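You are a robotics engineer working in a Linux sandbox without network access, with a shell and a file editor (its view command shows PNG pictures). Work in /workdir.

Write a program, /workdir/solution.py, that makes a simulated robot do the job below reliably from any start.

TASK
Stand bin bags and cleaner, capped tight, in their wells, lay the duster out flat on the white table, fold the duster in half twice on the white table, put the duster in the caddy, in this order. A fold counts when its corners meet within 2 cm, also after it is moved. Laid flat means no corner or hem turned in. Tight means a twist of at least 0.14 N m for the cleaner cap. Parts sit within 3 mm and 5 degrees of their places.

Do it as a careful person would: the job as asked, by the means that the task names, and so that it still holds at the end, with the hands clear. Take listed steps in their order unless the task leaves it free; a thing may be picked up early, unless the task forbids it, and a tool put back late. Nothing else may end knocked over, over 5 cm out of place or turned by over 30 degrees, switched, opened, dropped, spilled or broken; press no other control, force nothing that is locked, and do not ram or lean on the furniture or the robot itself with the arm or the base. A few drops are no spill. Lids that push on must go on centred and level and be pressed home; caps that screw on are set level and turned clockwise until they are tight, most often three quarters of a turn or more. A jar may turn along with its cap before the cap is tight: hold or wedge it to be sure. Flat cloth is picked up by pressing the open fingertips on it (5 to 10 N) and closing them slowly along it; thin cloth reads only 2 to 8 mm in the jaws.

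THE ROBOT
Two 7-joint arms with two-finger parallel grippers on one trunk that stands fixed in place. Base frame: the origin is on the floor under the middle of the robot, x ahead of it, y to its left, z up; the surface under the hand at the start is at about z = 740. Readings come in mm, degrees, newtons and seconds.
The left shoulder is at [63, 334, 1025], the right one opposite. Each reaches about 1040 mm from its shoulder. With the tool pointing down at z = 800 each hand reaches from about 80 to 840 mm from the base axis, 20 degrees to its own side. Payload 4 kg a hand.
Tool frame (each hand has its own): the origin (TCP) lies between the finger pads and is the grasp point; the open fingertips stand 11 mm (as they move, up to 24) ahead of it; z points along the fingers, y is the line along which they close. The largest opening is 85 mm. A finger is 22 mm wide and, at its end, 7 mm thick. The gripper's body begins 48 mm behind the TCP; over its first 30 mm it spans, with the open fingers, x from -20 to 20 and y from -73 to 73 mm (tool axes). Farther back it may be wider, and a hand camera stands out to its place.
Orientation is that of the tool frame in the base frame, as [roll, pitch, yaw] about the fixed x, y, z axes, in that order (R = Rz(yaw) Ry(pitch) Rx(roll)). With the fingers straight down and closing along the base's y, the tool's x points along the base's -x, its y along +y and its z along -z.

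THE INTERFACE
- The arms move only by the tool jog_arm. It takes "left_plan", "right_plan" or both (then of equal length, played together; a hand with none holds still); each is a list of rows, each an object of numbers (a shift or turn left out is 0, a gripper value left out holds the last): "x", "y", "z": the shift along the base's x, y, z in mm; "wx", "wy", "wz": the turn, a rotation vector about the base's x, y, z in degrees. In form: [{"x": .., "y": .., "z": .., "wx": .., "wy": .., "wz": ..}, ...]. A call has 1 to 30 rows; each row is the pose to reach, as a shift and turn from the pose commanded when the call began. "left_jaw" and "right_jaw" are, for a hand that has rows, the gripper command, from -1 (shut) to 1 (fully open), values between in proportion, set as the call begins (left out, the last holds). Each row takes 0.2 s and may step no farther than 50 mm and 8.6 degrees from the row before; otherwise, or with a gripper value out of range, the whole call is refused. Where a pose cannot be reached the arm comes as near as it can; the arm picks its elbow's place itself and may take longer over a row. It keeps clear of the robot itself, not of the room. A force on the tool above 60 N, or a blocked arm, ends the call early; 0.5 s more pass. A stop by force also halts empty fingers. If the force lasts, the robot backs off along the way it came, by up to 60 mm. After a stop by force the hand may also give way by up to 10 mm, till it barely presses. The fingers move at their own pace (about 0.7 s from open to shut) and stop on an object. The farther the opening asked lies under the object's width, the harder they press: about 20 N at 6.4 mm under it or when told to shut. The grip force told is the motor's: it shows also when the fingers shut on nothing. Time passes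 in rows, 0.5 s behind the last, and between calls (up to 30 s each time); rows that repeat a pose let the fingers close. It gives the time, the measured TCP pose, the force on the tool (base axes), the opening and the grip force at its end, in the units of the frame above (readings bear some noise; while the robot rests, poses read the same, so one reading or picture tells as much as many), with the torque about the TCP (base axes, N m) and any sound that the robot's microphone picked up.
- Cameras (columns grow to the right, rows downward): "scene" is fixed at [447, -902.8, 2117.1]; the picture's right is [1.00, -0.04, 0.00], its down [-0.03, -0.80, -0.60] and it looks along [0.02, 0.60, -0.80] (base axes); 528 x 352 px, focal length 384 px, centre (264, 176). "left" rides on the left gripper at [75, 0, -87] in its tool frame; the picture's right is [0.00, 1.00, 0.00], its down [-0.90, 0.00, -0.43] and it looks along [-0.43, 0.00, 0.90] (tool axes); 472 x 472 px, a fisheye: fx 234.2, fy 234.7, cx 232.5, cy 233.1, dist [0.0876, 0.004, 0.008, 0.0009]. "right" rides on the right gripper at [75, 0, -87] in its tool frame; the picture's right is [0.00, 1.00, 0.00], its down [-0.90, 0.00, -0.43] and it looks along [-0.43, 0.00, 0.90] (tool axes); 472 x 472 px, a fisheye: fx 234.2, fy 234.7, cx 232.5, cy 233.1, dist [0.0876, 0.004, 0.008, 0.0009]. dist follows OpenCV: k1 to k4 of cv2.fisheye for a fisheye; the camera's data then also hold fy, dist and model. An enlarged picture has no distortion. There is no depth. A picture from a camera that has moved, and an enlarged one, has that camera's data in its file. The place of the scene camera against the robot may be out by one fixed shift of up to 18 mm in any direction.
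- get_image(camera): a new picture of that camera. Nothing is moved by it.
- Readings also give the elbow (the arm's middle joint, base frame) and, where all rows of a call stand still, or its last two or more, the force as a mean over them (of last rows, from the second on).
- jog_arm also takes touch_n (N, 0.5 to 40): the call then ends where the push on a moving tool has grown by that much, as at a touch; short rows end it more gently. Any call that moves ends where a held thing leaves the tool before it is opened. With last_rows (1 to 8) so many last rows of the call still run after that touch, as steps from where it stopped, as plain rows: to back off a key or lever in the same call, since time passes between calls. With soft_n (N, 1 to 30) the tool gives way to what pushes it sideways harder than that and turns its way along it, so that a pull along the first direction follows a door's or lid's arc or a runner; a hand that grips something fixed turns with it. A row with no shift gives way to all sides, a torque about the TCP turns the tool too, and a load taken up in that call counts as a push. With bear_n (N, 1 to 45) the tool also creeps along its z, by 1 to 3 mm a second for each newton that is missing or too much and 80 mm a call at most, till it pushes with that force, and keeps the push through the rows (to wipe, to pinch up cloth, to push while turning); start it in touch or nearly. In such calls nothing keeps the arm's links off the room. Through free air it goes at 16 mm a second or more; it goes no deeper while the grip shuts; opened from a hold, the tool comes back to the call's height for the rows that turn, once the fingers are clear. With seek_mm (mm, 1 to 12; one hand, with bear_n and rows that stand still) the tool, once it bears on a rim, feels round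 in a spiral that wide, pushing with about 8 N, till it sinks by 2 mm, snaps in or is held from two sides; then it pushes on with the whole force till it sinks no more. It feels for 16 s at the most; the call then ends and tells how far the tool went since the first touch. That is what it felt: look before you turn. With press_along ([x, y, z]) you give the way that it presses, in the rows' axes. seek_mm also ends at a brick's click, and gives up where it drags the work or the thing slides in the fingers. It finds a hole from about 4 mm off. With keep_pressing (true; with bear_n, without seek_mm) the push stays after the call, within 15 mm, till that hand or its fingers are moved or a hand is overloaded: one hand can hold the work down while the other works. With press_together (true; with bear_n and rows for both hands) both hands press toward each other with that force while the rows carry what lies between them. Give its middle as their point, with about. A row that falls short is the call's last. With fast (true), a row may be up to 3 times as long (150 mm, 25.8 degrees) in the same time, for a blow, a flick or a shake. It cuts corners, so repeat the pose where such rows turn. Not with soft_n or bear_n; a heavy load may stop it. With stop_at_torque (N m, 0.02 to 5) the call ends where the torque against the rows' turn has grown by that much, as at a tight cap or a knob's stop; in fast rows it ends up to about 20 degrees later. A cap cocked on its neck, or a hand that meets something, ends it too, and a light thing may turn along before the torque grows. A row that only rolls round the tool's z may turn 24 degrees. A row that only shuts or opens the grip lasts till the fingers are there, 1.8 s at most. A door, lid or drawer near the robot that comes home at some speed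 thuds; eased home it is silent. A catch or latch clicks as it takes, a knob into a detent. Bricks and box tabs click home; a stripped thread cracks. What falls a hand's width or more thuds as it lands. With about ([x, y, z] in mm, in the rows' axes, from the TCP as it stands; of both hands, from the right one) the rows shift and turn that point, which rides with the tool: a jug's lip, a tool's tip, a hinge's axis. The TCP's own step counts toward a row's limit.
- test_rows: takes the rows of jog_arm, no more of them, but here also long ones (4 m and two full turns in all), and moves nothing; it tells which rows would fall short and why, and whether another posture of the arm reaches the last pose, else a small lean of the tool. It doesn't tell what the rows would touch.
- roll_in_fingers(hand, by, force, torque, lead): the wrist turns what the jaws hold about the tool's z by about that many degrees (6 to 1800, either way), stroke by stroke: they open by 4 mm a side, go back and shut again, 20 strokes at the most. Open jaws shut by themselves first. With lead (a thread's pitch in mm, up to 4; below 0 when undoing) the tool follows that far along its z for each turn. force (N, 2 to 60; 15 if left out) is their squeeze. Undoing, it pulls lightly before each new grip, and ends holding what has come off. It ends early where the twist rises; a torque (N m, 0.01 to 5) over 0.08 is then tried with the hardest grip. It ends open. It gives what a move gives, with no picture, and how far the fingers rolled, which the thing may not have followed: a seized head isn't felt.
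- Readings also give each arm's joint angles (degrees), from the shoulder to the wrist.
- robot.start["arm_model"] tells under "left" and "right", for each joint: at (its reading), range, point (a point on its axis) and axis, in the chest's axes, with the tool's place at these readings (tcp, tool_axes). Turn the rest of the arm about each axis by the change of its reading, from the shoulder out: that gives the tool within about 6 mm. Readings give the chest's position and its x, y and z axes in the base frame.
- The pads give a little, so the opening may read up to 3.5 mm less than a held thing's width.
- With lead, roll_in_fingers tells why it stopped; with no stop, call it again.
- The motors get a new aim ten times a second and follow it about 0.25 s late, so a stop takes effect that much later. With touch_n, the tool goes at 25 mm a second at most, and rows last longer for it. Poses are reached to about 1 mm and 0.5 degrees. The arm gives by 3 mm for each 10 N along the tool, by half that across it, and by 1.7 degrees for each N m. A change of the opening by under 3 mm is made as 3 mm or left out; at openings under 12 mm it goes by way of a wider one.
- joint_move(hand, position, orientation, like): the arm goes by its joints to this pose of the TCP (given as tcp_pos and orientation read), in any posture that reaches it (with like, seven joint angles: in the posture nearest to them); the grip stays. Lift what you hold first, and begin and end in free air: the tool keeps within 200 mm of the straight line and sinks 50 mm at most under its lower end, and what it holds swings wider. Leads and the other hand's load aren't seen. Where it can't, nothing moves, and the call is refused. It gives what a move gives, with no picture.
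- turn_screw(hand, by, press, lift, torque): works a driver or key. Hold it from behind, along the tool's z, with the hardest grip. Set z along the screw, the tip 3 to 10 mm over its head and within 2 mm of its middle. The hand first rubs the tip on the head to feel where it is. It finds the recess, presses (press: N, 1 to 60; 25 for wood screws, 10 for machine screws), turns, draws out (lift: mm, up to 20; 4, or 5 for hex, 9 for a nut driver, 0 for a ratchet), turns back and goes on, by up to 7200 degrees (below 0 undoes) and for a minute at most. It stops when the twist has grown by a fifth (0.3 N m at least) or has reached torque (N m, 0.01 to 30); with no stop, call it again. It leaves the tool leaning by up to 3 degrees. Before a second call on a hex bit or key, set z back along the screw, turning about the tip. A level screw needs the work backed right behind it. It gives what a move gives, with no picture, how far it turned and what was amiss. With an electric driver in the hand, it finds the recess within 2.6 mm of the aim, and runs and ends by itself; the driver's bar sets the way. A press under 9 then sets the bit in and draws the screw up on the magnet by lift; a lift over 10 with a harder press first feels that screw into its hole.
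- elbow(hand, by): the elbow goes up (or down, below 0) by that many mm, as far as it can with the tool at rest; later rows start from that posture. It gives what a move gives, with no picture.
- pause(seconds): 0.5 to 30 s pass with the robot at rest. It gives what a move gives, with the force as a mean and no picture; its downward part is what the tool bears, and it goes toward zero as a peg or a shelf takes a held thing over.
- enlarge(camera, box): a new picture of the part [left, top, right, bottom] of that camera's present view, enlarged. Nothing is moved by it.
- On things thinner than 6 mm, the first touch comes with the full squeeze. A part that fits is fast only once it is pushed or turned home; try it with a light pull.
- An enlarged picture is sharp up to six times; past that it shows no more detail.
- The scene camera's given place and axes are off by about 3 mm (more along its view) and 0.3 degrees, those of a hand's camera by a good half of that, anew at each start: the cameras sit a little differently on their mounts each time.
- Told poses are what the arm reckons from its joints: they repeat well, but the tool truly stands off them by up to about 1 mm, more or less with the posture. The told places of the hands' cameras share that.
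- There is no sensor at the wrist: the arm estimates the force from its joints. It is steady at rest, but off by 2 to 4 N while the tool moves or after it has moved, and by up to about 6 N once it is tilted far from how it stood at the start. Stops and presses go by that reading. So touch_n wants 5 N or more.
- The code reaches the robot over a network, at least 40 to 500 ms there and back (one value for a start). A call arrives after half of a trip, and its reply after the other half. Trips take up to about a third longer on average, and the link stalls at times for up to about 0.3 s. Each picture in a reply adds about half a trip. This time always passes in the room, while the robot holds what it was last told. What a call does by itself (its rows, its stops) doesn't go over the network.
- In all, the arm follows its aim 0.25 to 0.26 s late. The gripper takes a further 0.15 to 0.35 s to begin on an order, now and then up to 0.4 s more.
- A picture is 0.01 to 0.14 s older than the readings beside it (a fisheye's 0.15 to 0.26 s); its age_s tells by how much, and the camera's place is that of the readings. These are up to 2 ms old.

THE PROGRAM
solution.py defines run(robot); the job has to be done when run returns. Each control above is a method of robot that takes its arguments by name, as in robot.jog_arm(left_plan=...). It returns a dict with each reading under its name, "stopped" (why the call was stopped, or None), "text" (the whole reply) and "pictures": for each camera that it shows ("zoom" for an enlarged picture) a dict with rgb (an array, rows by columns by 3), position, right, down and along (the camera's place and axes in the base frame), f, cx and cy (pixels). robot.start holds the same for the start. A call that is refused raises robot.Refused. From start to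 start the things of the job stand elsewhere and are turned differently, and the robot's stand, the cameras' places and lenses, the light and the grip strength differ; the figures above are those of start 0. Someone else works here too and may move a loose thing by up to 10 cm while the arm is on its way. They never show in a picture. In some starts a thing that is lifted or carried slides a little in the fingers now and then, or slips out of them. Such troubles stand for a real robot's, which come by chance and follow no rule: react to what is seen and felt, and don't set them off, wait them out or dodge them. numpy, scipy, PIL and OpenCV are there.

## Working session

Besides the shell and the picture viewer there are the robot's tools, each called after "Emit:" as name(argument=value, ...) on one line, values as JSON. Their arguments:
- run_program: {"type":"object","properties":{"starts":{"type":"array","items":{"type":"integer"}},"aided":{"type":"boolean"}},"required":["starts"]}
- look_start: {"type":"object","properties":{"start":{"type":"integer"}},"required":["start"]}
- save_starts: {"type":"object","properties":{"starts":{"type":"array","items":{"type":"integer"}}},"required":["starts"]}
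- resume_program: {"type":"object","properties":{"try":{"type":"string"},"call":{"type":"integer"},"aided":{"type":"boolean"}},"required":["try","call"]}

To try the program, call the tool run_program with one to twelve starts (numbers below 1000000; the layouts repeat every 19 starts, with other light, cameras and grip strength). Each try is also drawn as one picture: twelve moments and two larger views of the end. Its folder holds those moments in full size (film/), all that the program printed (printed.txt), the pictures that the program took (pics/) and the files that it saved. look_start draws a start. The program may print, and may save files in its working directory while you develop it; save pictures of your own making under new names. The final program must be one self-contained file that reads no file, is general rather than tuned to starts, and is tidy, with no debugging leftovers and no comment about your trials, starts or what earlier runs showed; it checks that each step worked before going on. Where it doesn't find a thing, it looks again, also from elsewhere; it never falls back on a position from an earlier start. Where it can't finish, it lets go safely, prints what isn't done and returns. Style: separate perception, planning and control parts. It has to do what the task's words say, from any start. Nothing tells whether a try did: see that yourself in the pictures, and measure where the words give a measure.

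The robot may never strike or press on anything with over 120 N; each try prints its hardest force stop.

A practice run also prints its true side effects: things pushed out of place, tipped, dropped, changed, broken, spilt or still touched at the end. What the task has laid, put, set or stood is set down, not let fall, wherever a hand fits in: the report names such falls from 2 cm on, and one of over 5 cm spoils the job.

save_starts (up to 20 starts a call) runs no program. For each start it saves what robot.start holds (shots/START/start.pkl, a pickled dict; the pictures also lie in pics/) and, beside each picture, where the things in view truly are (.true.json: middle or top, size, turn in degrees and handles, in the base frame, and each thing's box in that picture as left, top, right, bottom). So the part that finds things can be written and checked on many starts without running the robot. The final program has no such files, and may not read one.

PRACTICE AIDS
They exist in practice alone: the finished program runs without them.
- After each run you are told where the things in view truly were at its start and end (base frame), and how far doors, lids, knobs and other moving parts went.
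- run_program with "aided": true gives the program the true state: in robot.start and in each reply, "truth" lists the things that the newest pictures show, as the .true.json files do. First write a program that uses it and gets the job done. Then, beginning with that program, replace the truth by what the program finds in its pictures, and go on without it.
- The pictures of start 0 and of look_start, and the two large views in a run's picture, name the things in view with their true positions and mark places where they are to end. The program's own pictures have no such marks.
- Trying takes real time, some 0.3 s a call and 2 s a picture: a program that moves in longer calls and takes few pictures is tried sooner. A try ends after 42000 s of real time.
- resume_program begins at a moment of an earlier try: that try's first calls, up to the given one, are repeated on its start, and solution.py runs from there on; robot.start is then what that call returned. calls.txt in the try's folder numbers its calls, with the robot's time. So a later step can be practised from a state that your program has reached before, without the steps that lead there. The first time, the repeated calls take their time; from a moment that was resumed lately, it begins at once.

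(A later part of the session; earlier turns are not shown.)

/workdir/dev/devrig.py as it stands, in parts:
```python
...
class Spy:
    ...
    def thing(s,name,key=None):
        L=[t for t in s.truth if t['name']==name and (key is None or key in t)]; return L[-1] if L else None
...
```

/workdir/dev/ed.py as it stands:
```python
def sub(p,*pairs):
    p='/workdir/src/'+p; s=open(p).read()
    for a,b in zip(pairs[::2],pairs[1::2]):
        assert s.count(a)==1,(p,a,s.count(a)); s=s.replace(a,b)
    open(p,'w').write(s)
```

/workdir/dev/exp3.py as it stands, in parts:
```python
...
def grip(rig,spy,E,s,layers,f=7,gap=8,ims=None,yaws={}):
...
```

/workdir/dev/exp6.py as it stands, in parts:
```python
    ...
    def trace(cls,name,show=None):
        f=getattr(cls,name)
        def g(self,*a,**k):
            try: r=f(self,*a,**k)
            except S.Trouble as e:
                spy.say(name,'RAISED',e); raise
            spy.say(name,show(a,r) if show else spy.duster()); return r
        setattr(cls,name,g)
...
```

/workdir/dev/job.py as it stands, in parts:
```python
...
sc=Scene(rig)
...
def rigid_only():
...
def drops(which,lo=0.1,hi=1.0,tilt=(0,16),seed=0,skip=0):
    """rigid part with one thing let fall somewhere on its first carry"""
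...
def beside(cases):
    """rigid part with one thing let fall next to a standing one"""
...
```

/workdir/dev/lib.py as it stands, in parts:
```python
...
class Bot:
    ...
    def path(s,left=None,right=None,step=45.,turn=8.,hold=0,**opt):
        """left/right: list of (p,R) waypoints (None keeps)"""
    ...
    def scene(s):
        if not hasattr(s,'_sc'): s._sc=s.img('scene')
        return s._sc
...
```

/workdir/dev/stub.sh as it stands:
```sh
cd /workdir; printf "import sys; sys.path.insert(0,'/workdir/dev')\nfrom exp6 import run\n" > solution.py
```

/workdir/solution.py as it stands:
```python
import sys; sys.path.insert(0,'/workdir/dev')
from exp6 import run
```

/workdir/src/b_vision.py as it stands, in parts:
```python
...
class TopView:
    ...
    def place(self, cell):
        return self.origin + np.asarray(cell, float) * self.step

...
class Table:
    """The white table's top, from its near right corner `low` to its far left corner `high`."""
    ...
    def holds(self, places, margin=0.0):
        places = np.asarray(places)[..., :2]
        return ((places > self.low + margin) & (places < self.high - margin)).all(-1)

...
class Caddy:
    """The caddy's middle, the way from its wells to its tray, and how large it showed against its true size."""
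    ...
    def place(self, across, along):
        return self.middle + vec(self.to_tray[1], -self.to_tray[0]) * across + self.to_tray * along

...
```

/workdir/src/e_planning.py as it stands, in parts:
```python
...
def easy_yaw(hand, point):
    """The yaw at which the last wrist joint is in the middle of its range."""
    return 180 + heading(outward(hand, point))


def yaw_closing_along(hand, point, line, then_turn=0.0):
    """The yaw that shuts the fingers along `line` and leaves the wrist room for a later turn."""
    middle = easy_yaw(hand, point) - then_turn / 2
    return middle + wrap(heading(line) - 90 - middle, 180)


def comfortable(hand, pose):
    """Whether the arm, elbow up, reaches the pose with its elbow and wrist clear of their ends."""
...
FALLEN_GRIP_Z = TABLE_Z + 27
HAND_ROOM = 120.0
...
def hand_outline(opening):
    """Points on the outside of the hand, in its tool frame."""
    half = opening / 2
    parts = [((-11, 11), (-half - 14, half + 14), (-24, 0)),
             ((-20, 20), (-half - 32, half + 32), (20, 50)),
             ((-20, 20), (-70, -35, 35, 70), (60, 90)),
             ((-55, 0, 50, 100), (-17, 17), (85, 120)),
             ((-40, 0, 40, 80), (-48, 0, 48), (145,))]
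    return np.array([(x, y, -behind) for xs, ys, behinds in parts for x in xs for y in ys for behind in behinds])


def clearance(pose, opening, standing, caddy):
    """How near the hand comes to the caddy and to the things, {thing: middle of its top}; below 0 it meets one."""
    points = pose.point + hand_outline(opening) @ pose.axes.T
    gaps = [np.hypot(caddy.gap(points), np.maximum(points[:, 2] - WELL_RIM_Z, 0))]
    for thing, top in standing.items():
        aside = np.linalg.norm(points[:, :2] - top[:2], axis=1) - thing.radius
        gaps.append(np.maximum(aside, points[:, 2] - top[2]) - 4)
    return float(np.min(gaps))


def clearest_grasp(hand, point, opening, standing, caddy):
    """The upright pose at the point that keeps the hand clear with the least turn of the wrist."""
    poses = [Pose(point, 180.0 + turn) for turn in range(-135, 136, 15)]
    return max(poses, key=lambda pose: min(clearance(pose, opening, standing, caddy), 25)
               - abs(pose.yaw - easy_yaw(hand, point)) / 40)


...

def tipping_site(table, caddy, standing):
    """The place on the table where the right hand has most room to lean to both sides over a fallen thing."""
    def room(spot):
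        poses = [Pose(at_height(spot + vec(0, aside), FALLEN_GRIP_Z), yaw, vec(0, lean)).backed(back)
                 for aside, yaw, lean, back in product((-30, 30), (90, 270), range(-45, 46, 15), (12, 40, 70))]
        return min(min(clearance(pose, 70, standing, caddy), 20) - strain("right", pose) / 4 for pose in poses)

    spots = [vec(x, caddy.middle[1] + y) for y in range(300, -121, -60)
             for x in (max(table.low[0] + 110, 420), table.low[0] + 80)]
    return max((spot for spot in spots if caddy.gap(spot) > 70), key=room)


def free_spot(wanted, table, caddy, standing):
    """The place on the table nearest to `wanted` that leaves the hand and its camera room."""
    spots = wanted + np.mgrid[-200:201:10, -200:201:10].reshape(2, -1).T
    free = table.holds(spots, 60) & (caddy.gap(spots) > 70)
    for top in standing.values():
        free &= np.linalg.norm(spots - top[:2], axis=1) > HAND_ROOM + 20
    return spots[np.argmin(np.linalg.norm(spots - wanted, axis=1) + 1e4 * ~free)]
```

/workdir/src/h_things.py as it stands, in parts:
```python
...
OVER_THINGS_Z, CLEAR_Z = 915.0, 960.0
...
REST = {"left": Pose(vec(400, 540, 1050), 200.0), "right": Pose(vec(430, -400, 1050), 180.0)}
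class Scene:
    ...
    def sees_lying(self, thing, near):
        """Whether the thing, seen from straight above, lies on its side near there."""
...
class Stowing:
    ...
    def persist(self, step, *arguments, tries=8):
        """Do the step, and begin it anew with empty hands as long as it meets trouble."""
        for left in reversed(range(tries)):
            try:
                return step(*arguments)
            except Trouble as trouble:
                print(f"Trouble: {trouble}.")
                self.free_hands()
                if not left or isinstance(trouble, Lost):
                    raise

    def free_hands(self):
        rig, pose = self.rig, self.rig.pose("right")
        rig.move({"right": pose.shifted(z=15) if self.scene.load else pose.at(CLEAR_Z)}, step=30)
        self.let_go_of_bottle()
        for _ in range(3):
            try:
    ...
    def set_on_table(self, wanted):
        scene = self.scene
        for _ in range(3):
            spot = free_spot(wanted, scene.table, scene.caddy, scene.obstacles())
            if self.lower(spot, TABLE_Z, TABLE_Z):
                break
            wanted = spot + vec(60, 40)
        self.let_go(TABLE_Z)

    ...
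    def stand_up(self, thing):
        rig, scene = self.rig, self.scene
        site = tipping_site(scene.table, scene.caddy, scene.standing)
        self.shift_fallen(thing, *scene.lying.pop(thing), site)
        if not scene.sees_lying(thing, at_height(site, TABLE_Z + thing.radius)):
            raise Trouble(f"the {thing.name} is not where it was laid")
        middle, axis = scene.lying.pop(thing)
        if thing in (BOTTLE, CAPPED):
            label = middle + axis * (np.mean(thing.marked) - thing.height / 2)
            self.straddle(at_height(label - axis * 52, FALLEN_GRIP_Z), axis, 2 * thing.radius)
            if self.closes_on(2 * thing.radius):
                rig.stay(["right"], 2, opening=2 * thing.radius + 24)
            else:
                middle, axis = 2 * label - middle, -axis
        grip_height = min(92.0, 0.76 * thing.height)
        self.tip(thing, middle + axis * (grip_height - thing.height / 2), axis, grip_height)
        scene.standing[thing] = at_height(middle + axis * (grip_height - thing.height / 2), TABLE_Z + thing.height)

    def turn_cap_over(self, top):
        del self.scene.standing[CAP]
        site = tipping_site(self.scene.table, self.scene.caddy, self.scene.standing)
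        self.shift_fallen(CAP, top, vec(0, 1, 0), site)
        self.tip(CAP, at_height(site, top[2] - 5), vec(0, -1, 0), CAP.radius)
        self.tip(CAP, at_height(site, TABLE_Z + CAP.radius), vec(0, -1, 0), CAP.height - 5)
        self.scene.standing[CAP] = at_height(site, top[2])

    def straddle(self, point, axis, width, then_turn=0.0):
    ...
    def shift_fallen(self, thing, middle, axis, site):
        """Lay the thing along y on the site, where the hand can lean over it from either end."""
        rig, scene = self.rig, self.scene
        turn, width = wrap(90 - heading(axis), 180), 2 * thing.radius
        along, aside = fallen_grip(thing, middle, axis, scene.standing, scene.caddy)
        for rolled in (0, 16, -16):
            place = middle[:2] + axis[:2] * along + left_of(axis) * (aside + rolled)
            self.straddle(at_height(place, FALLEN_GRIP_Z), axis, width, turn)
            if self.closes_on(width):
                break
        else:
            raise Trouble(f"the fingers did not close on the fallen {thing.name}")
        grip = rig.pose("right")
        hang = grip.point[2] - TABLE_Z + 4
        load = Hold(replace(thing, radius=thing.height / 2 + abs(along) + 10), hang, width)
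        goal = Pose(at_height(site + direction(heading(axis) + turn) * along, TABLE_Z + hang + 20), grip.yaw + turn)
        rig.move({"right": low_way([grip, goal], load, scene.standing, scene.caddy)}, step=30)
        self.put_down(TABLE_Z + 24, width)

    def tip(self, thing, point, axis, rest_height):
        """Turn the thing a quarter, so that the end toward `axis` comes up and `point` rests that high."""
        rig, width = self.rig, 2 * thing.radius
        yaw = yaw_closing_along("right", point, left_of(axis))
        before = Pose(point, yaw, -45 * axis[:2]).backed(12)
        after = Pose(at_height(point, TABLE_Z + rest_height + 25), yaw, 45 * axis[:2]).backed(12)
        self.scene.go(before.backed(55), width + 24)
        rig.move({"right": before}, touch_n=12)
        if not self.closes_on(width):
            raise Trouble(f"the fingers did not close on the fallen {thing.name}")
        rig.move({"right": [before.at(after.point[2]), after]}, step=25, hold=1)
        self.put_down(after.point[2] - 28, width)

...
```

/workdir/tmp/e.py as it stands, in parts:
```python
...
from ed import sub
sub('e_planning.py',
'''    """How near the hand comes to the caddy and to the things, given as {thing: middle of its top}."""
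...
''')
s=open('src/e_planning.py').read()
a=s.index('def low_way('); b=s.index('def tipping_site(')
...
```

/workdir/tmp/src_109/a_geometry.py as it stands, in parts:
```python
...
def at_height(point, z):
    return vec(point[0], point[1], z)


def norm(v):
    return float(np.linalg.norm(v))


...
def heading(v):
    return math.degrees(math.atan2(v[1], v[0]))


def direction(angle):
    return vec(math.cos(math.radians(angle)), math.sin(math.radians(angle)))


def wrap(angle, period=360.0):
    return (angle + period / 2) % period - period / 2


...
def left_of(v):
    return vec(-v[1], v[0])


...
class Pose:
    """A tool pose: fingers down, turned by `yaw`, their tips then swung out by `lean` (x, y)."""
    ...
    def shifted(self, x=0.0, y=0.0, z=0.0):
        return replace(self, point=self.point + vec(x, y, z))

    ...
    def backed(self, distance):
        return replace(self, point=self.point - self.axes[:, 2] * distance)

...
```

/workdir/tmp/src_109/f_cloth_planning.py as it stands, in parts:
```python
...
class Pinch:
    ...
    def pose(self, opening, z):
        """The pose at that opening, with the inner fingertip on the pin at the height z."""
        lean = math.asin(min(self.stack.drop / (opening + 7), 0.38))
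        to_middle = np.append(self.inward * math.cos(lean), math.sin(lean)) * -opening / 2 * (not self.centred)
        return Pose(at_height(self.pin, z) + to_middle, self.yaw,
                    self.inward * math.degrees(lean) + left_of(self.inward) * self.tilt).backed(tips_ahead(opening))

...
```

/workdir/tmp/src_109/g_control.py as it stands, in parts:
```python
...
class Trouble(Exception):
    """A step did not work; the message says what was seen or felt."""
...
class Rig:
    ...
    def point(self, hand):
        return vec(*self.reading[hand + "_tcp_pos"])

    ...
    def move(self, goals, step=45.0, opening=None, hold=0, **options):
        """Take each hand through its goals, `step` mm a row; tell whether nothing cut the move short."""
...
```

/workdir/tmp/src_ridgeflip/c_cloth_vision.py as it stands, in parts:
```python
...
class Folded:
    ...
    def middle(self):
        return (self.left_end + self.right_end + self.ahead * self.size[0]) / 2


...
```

View /workdir/runs/112_start1805/film.png

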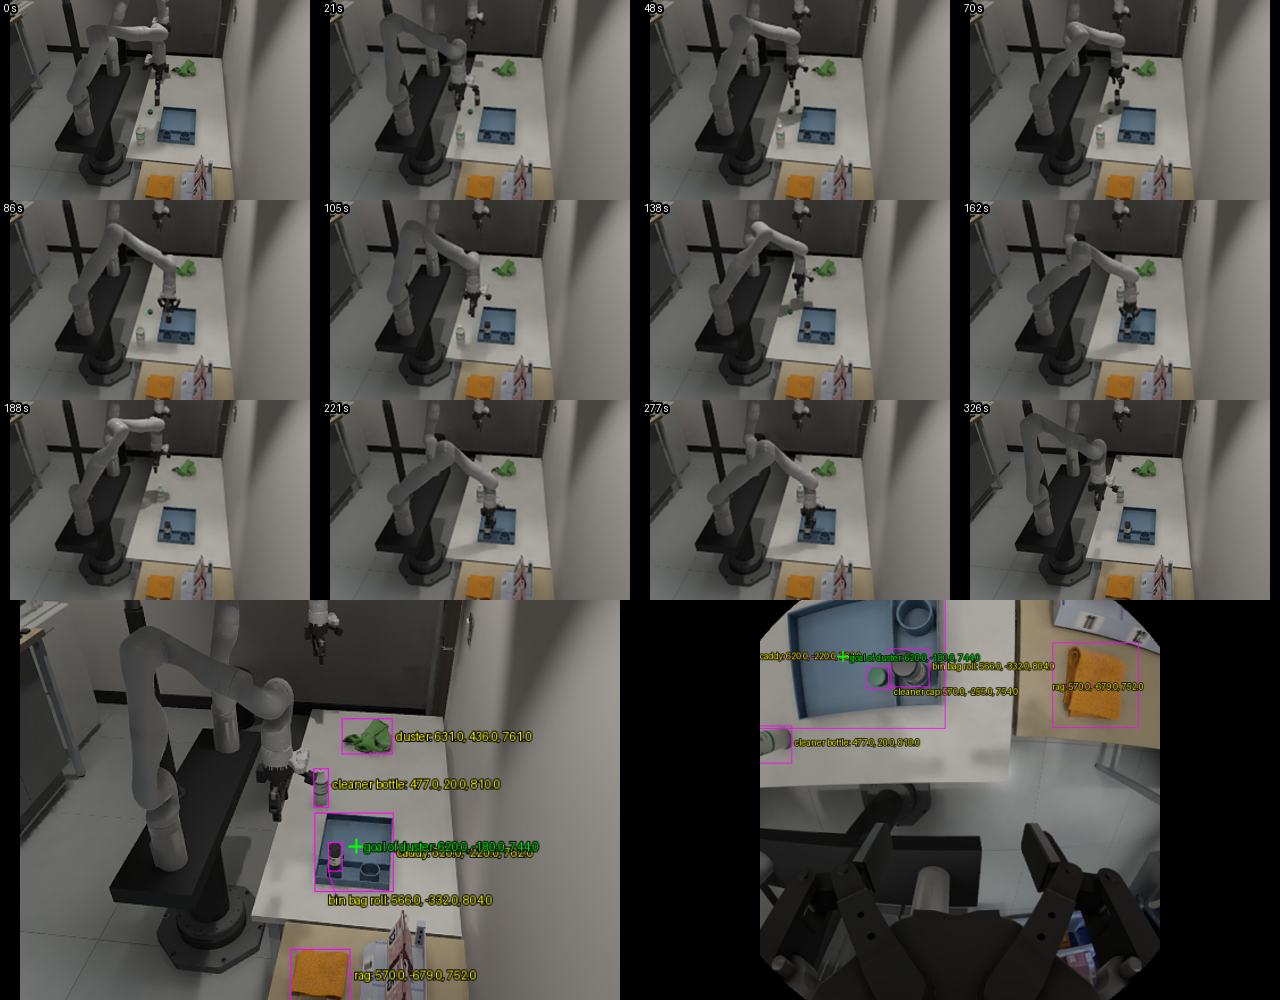

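```bash
cd /workdir && cp -r src tmp/src_112 && grep -n "strain(\|clearance(\|unwind(" src/*.py && python3 - <<'E'
import sys; sys.path.insert(0,'dev')
from ed import sub
sub('e_planning.py',"""    parts = [((-11, 11), (-half - 14, half + 14), (-24, 0)),
""","""    parts = [((-11, 11), np.outer((-1, 1), half + vec(0, 7, 14)).ravel(), (-24, 0)),
""")
sub('e_planning.py',"np.hypot(caddy.gap(points), np.maximum(points[:, 2] - WELL_RIM_Z, 0))","np.hypot(caddy.room(points), np.maximum(points[:, 2] - WELL_RIM_Z, 0))")
s=open('src/e_planning.py').read()
a=s.index('def tipping_site'); b=s.index('def free_spot')
s=s[:a]+'''def tipping_site(table, caddy, standing):
    """The upright pose over the table from which the right hand has most room to lean along a fallen thing."""
    def room(site):
        axis = direction(site.yaw)
        poses = [replace(site.shifted(*axis * along), lean=axis * lean).backed(back)
                 for along, lean, back in product((-30, 30), (-45, -22, 0, 22, 45), (0, 30, 60))]
        return min(min(clearance(pose, 70, standing, caddy), 15) + 30 * comfortable("right", pose) for pose in poses)

    best = vec(max(table.low[0] + 110, 420), caddy.middle[1] + 300)
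    spots = sorted((best + offset for offset in product(range(-140, 211, 35), (0, -40, -80, -160))),
                   key=lambda spot: norm(spot - best))
    return max((Pose(at_height(spot, FALLEN_GRIP_Z), yaw) for spot in spots for yaw in (270, 300, 240, 330, 120, 150)
                if is_free(spot, table, caddy, standing) and abs(yaw - easy_yaw("right", spot)) < 120), key=room)


def is_free(spots, table, caddy, standing):
    """Whether the places are well on the table and leave the hand and its camera room."""
    free = table.holds(spots, 60) & (caddy.gap(spots) > 70)
    for top in standing.values():
        free &= np.linalg.norm(spots - top[:2], axis=-1) > HAND_ROOM + 20
    return free


def free_spot(wanted, table, caddy, standing):
    spots = wanted + np.mgrid[-200:201:10, -200:201:10].reshape(2, -1).T
    return spots[np.argmin(np.linalg.norm(spots - wanted, axis=1) + 1e4 * ~is_free(spots, table, caddy, standing))]
'''
open('src/e_planning.py','w').write(s)
E
cat > tmp/sites.py <<'E'
import sys; sys.path.insert(0,'dev')
from head import *
for lx in (200,300,400):
  for cy in (-370,-270,-220):
    T=Table(vec(lx,cy-290),vec(lx+580,cy+910)); C=Caddy(vec(lx+270,cy),vec(0,1),1.)
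    for name,st in (('free',{}),('bottle',{BOTTLE:vec(max(lx+125,400),cy+240,880),ROLL:at_height(C.place(-56,-112),864)})):
        t=time.time(); s=tipping_site(T,C,st)
        axis=direction(s.yaw)
        poses=[replace(s.shifted(*axis*along),lean=axis*lean).backed(back) for along,lean,back in product((-30,30),(-45,-22,0,22,45),(0,30,60))]
        print(lx,cy,name,(s.point[:2]-vec(lx,cy)).round(),s.yaw,round(s.yaw-easy_yaw('right',s.point)),round(min(clearance(p,70,st,C) for p in poses)),all(comfortable('right',p) for p in poses),round(time.time()-t,1))
E
python3 tmp/sites.py
```

```text
src/e_planning.py:55:def strain(hand, pose):
src/e_planning.py:149:def clearance(pose, opening, standing, caddy):
src/e_planning.py:162:    return max(poses, key=lambda pose: min(clearance(pose, opening, standing, caddy), 25)
src/e_planning.py:208:        gap = max(clearance(Pose(point, heading(axis) + flip), 2 * thing.radius + 24, standing, caddy)
src/e_planning.py:220:        return min(min(clearance(pose, 70, standing, caddy), 20) - strain("right", pose) / 4 for pose in poses)
src/f_cloth_planning.py:62:                and clearance(self.start, self.stack.opening, {}, caddy) > 4
src/f_cloth_planning.py:63:                and strain(self.hand, self.start) <= most_strain)
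src/g_control.py:122:    def unwind(self, hand, pose):
src/h_things.py:321:            self.rig.unwind("right", REST["right"])
src/h_things.py:356:        pose = max(poses, key=lambda pose: min(clearance(pose, width + 24, scene.standing, scene.caddy), 10))
src/i_duster.py:26:                self.rig.unwind(hand, REST[hand])
src/i_duster.py:36:            rig.unwind(hand, overhead_pose(hand, at_height(self.centre + aside, z), distance))
src/j_job.py:9:        rig.unwind(hand, REST[hand])
200 -370 free [220. 300.] 270 54 21 True 0.6
200 -370 bottle [360. 300.] 300 93 38 True 0.2
200 -270 free [220. 300.] 300 75 27 True 0.6
200 -270 bottle [360. 300.] 300 84 38 True 0.2
200 -220 free [220. 300.] 300 71 27 True 0.6
200 -220 bottle [430. 220.] 300 90 15 True 0.2
300 -370 free [120. 300.] 270 54 31 True 0.4
300 -370 bottle [260. 300.] 300 93 27 True 0.1
300 -270 free [120. 300.] 300 75 27 True 0.4
300 -270 bottle [260. 300.] 300 84 27 True 0.1
300 -220 free [120. 300.] 300 71 27 True 0.5
300 -220 bottle [260. 300.] 270 51 21 False 0.1
400 -370 free [110. 300.] 300 90 27 True 0.4
400 -370 bottle [285. 300.] 270 67 21 False 0.1
400 -270 free [110. 300.] 300 81 27 True 0.4
400 -270 bottle [285. 300.] 270 60 21 False 0.1
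400 -220 free [ 75. 300.] 300 75 37 True 0.4
400 -220 bottle [285. 300.] 270 57 21 False 0.1
```

```bash
cd /workdir && sed -n 45,70p src/f_cloth_planning.py && python3 - <<'E'
import sys; sys.path.insert(0,'dev')
from ed import sub
sub('e_planning.py',"""    best = vec(max(table.low[0] + 110, 420), caddy.middle[1] + 300)
    spots = sorted((best + offset for offset in product(range(-140, 211, 35), (0, -40, -80, -160))),
                   key=lambda spot: norm(spot - best))
    return max((Pose(at_height(spot, FALLEN_GRIP_Z), yaw) for spot in spots for yaw in (270, 300, 240, 330, 120, 150)
                if is_free(spot, table, caddy, standing) and abs(yaw - easy_yaw("right", spot)) < 120), key=room)
""","""    spots = vec(table.low[0], caddy.middle[1]) + np.mgrid[80:440:35, -120:301:30].reshape(2, -1).T
    spots = sorted(spots[is_free(spots, table, caddy, standing) & (spots[:, 0] > 370)],
                   key=lambda spot: abs(spot[0] - table.low[0] - 150) - spot[1])
    return max((Pose(at_height(spot, FALLEN_GRIP_Z), easy_yaw("right", spot) + turn)
                for spot in spots for turn in (70, 90, 50, -70, -90, -50)), key=room)
""")
E
python3 tmp/sites.py
```

```text
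        yaw = yaw_closing_along(hand, edge, inward) if yaw is None else yaw
        return Pinch(hand, edge + inward * stack.bite, inward, yaw, stack)

    def pose(self, opening, z):
        """The pose at that opening, with the inner fingertip on the pin at the height z."""
        lean = math.asin(min(self.stack.drop / (opening + 7), 0.38))
        to_middle = np.append(self.inward * math.cos(lean), math.sin(lean)) * -opening / 2 * (not self.centred)
        return Pose(at_height(self.pin, z) + to_middle, self.yaw,
                    self.inward * math.degrees(lean) + left_of(self.inward) * self.tilt).backed(tips_ahead(opening))

    @property
    def start(self):
        return self.pose(self.stack.opening, self.stack.top)

    def possible(self, table, caddy, most_strain=6):
        return (table.holds(self.pin - self.inward * self.stack.bite, 6)
                and abs(self.yaw - easy_yaw(self.hand, self.pin)) < 160
                and clearance(self.start, self.stack.opening, {}, caddy) > 4
                and strain(self.hand, self.start) <= most_strain)


def flat_middle(table, caddy):
    """Where the duster is laid out: beside the caddy and as near as both hands work well."""
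    return vec(max(table.low[0] + 20, 310), caddy.middle[1] + CADDY_SIZE[1] / 2 + 50) + DUSTER_SIDE / 2


200 -370 free [185. 300.] 288.6598082540901 70 23 True 0.5
200 -370 bottle [360. 300.] 277.4744316262771 70 20 True 0.2
200 -270 free [185. 300.] 297.92497794915636 70 26 True 0.5
200 -270 bottle [360. 300.] 305.75388725443673 90 38 True 0.2
200 -220 free [185. 300.] 301.5967382978942 70 28 True 0.5
200 -220 bottle [360. 300.] 309.3517526262647 90 38 True 0.2
300 -370 free [150. 300.] 283.69006752597977 70 21 True 1.0
300 -370 bottle [255. 300.] 277.7108140152531 70 20 True 0.6
300 -270 free [150. 300.] 292.7093899573615 70 25 True 1.0
300 -270 bottle [255. 300.] 306.0273733851036 90 31 True 0.6
300 -220 free [150. 300.] 296.43209618416466 70 26 True 1.0
300 -220 bottle [255. 300.] 309.6343690733602 90 34 True 0.6
400 -370 free [150. 300.] 277.9509690278902 70 22 True 1.0
400 -370 bottle [255. 300.] 293.60411504291426 90 25 True 0.6
400 -270 free [150. 300.] 306.30449712257524 90 31 True 1.0
400 -270 bottle [ 80. -60.] 270.0 90 13 True 0.6
400 -220 free [150. 300.] 309.92039213998544 90 34 True 1.0
400 -220 bottle [ 80. -60.] 276.7889745744388 90 5 True 0.6
```

```bash
cd /workdir && python3 - <<'E'
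import sys; sys.path.insert(0,'dev')
from ed import sub
sub('f_cloth_planning.py',"""                and clearance(self.start, self.stack.opening, {}, caddy) > 4
""","""                and caddy.gap(self.pin) > 0 and clearance(self.start, self.stack.opening, {}, caddy) > 4
""")
sub('h_things.py',"""        if not scene.sees_lying(thing, at_height(site, TABLE_Z + thing.radius)):""","""        if not scene.sees_lying(thing, at_height(site.point, TABLE_Z + thing.radius)):""")
sub('h_things.py',"""        self.tip(thing, middle + axis * (grip_height - thing.height / 2), axis, grip_height)
        scene.standing[thing] = at_height(middle + axis * (grip_height - thing.height / 2), TABLE_Z + thing.height)
""","""        grip = Pose(middle + axis * (grip_height - thing.height / 2), site.yaw + wrap(heading(axis) - site.yaw, 180))
        self.tip(thing, grip, axis[:2], grip_height)
        scene.standing[thing] = at_height(grip.point, TABLE_Z + thing.height)
""")
sub('h_things.py',"""        self.shift_fallen(CAP, top, vec(0, 1, 0), site)
        self.tip(CAP, at_height(site, top[2] - 5), vec(0, -1, 0), CAP.radius)
        self.tip(CAP, at_height(site, TABLE_Z + CAP.radius), vec(0, -1, 0), CAP.height - 5)
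        self.scene.standing[CAP] = at_height(site, top[2])
""","""        grasp = clearest_grasp("right", at_height(top, FALLEN_GRIP_Z), 58, scene.standing, scene.caddy)
        self.shift_fallen(CAP, top, direction(grasp.yaw), site)
        self.tip(CAP, site.at(top[2] - 5), direction(site.yaw), CAP.radius)
        self.tip(CAP, site.at(TABLE_Z + CAP.radius), direction(site.yaw), CAP.height - 5)
        scene.standing[CAP] = at_height(site.point, top[2])
""")
sub('h_things.py',"""        del self.scene.standing[CAP]
        site = tipping_site(self.scene.table, self.scene.caddy, self.scene.standing)
""","""        scene = self.scene
        del scene.standing[CAP]
        site = tipping_site(scene.table, scene.caddy, scene.standing)
""")
sub('h_things.py',"""        \"\"\"Lay the thing along y on the site, where the hand can lean over it from either end.\"\"\"""","""        \"\"\"Lay the thing on the site, turned so that the hand can lean over it from either end.\"\"\"""")
sub('h_things.py',"wrap(90 - heading(axis), 180), 2 * thing.radius","wrap(site.yaw - heading(axis), 180), 2 * thing.radius")
sub('h_things.py',"""        goal = Pose(at_height(site + direction(heading(axis) + turn) * along, TABLE_Z + hang + 20), grip.yaw + turn)
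""","""        goal = Pose(at_height(site.point[:2] + direction(heading(axis) + turn) * along, TABLE_Z + hang + 20),
                    grip.yaw + turn)
""")
sub('h_things.py',"""    def tip(self, thing, point, axis, rest_height):
        \"\"\"Turn the thing a quarter, so that the end toward `axis` comes up and `point` rests that high.\"\"\"
        rig, width = self.rig, 2 * thing.radius
        yaw = yaw_closing_along("right", point, left_of(axis))
        before = Pose(point, yaw, -45 * axis[:2]).backed(12)
        after = Pose(at_height(point, TABLE_Z + rest_height + 25), yaw, 45 * axis[:2]).backed(12)
""","""    def tip(self, thing, grip, rising, rest_height):
        \"\"\"Turn the thing a quarter, so that the end toward `rising` comes up and the grip rests that high.\"\"\"
        rig, width = self.rig, 2 * thing.radius
        before = replace(grip, lean=-45 * rising).backed(12)
        after = replace(grip.at(TABLE_Z + rest_height + 25), lean=45 * rising).backed(12)
""")
sub('h_things.py',"""            except Trouble as trouble:
                print(f"Trouble: {trouble}.")

    # Picking and placing
""","""            except Trouble as trouble:
                print(f"Trouble: {trouble}.")
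        self.unwind()

    def unwind(self):
        if not self.scene.load:
            self.rig.move({"right": self.rig.pose("right").at(CLEAR_Z + 40)})
            self.rig.unwind("right", REST["right"])

    # Picking and placing
""")
sub('h_things.py',"""            self.rig.unwind("right", REST["right"])
        raise Trouble(f"the {thing.name} could not be stood up")""","""            self.unwind()
        raise Trouble(f"the {thing.name} could not be stood up")""")
E
sed -n '/def stand_up/,/def put_down/p' src/h_things.py
```

```text
    def stand_up(self, thing):
        rig, scene = self.rig, self.scene
        site = tipping_site(scene.table, scene.caddy, scene.standing)
        self.shift_fallen(thing, *scene.lying.pop(thing), site)
        if not scene.sees_lying(thing, at_height(site.point, TABLE_Z + thing.radius)):
            raise Trouble(f"the {thing.name} is not where it was laid")
        middle, axis = scene.lying.pop(thing)
        if thing in (BOTTLE, CAPPED):
            label = middle + axis * (np.mean(thing.marked) - thing.height / 2)
            self.straddle(at_height(label - axis * 52, FALLEN_GRIP_Z), axis, 2 * thing.radius)
            if self.closes_on(2 * thing.radius):
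                rig.stay(["right"], 2, opening=2 * thing.radius + 24)
            else:
                middle, axis = 2 * label - middle, -axis
        grip_height = min(92.0, 0.76 * thing.height)
        grip = Pose(middle + axis * (grip_height - thing.height / 2), site.yaw + wrap(heading(axis) - site.yaw, 180))
        self.tip(thing, grip, axis[:2], grip_height)
        scene.standing[thing] = at_height(grip.point, TABLE_Z + thing.height)

    def turn_cap_over(self, top):
        scene = self.scene
        del scene.standing[CAP]
        site = tipping_site(scene.table, scene.caddy, scene.standing)
        grasp = clearest_grasp("right", at_height(top, FALLEN_GRIP_Z), 58, scene.standing, scene.caddy)
        self.shift_fallen(CAP, top, direction(grasp.yaw), site)
        self.tip(CAP, site.at(top[2] - 5), direction(site.yaw), CAP.radius)
        self.tip(CAP, site.at(TABLE_Z + CAP.radius), direction(site.yaw), CAP.height - 5)
        scene.standing[CAP] = at_height(site.point, top[2])

    def straddle(self, point, axis, width, then_turn=0.0):
        """Bring the open fingers down on both sides of something that runs along `axis`."""
        scene, easy = self.scene, easy_yaw("right", point) - then_turn / 2
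        yaw = yaw_closing_along("right", point, left_of(axis), then_turn)
        poses = [Pose(point, yaw + flip) for flip in (0, 180, -180)
                 if abs(yaw + flip - easy) < 165 - abs(then_turn) / 2]
        pose = max(poses, key=lambda pose: min(clearance(pose, width + 24, scene.standing, scene.caddy), 10))
        scene.go(pose.shifted(z=60), width + 24)
        self.rig.move({"right": pose}, touch_n=12)

    def shift_fallen(self, thing, middle, axis, site):
        """Lay the thing on the site, turned so that the hand can lean over it from either end."""
        rig, scene = self.rig, self.scene
        turn, width = wrap(site.yaw - heading(axis), 180), 2 * thing.radius
        along, aside = fallen_grip(thing, middle, axis, scene.standing, scene.caddy)
        for rolled in (0, 16, -16):
            place = middle[:2] + axis[:2] * along + left_of(axis) * (aside + rolled)
            self.straddle(at_height(place, FALLEN_GRIP_Z), axis, width, turn)
            if self.closes_on(width):
                break
        else:
            raise Trouble(f"the fingers did not close on the fallen {thing.name}")
        grip = rig.pose("right")
        hang = grip.point[2] - TABLE_Z + 4
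        load = Hold(replace(thing, radius=thing.height / 2 + abs(along) + 10), hang, width)
        goal = Pose(at_height(site.point[:2] + direction(heading(axis) + turn) * along, TABLE_Z + hang + 20),
                    grip.yaw + turn)
        rig.move({"right": low_way([grip, goal], load, scene.standing, scene.caddy)}, step=30)
        self.put_down(TABLE_Z + 24, width)

    def tip(self, thing, grip, rising, rest_height):
        """Turn the thing a quarter, so that the end toward `rising` comes up and the grip rests that high."""
        rig, width = self.rig, 2 * thing.radius
        before = replace(grip, lean=-45 * rising).backed(12)
        after = replace(grip.at(TABLE_Z + rest_height + 25), lean=45 * rising).backed(12)
        self.scene.go(before.backed(55), width + 24)
        rig.move({"right": before}, touch_n=12)
        if not self.closes_on(width):
            raise Trouble(f"the fingers did not close on the fallen {thing.name}")
        rig.move({"right": [before.at(after.point[2]), after]}, step=25, hold=1)
        self.put_down(after.point[2] - 28, width)

    def put_down(self, lowest, width):
```

```bash
cd /workdir && cat >> dev/job.py <<'E'
def hollow_once():
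    old=S.shows_hollow; left=[1]
    def h(c,top):
        r=old(c,top); spy.say('HOLLOW',r); left[0]-=1; return r or left[0]>=0
    S.shows_hollow=h
    trace(Scene,'sees_lying',lambda a,r:(a[0].name,a[1].round(),r,sc.lying.get(a[0]))); rigid_only()
_site=S.tipping_site
def _spied_site(*a):
    r=_site(*a); spy.say('SITE',r.point.round(),round(r.yaw)); return r
S.tipping_site=_spied_site
E
cat > tmp/trials.py <<'E'
exec(open('/workdir/dev/job.py').read())
n=spy.no
if n<1000: rigid_only()
elif n<1811: beside(['cap','capup','roll','lane','tray','captray'])
elif n<1816: hollow_once()
else: drops([ROLL,BOTTLE,CAPPED],lo=0.3,hi=0.8,tilt=(18,26))
E
sh dev/stub.sh
```

```text
(no output)
```

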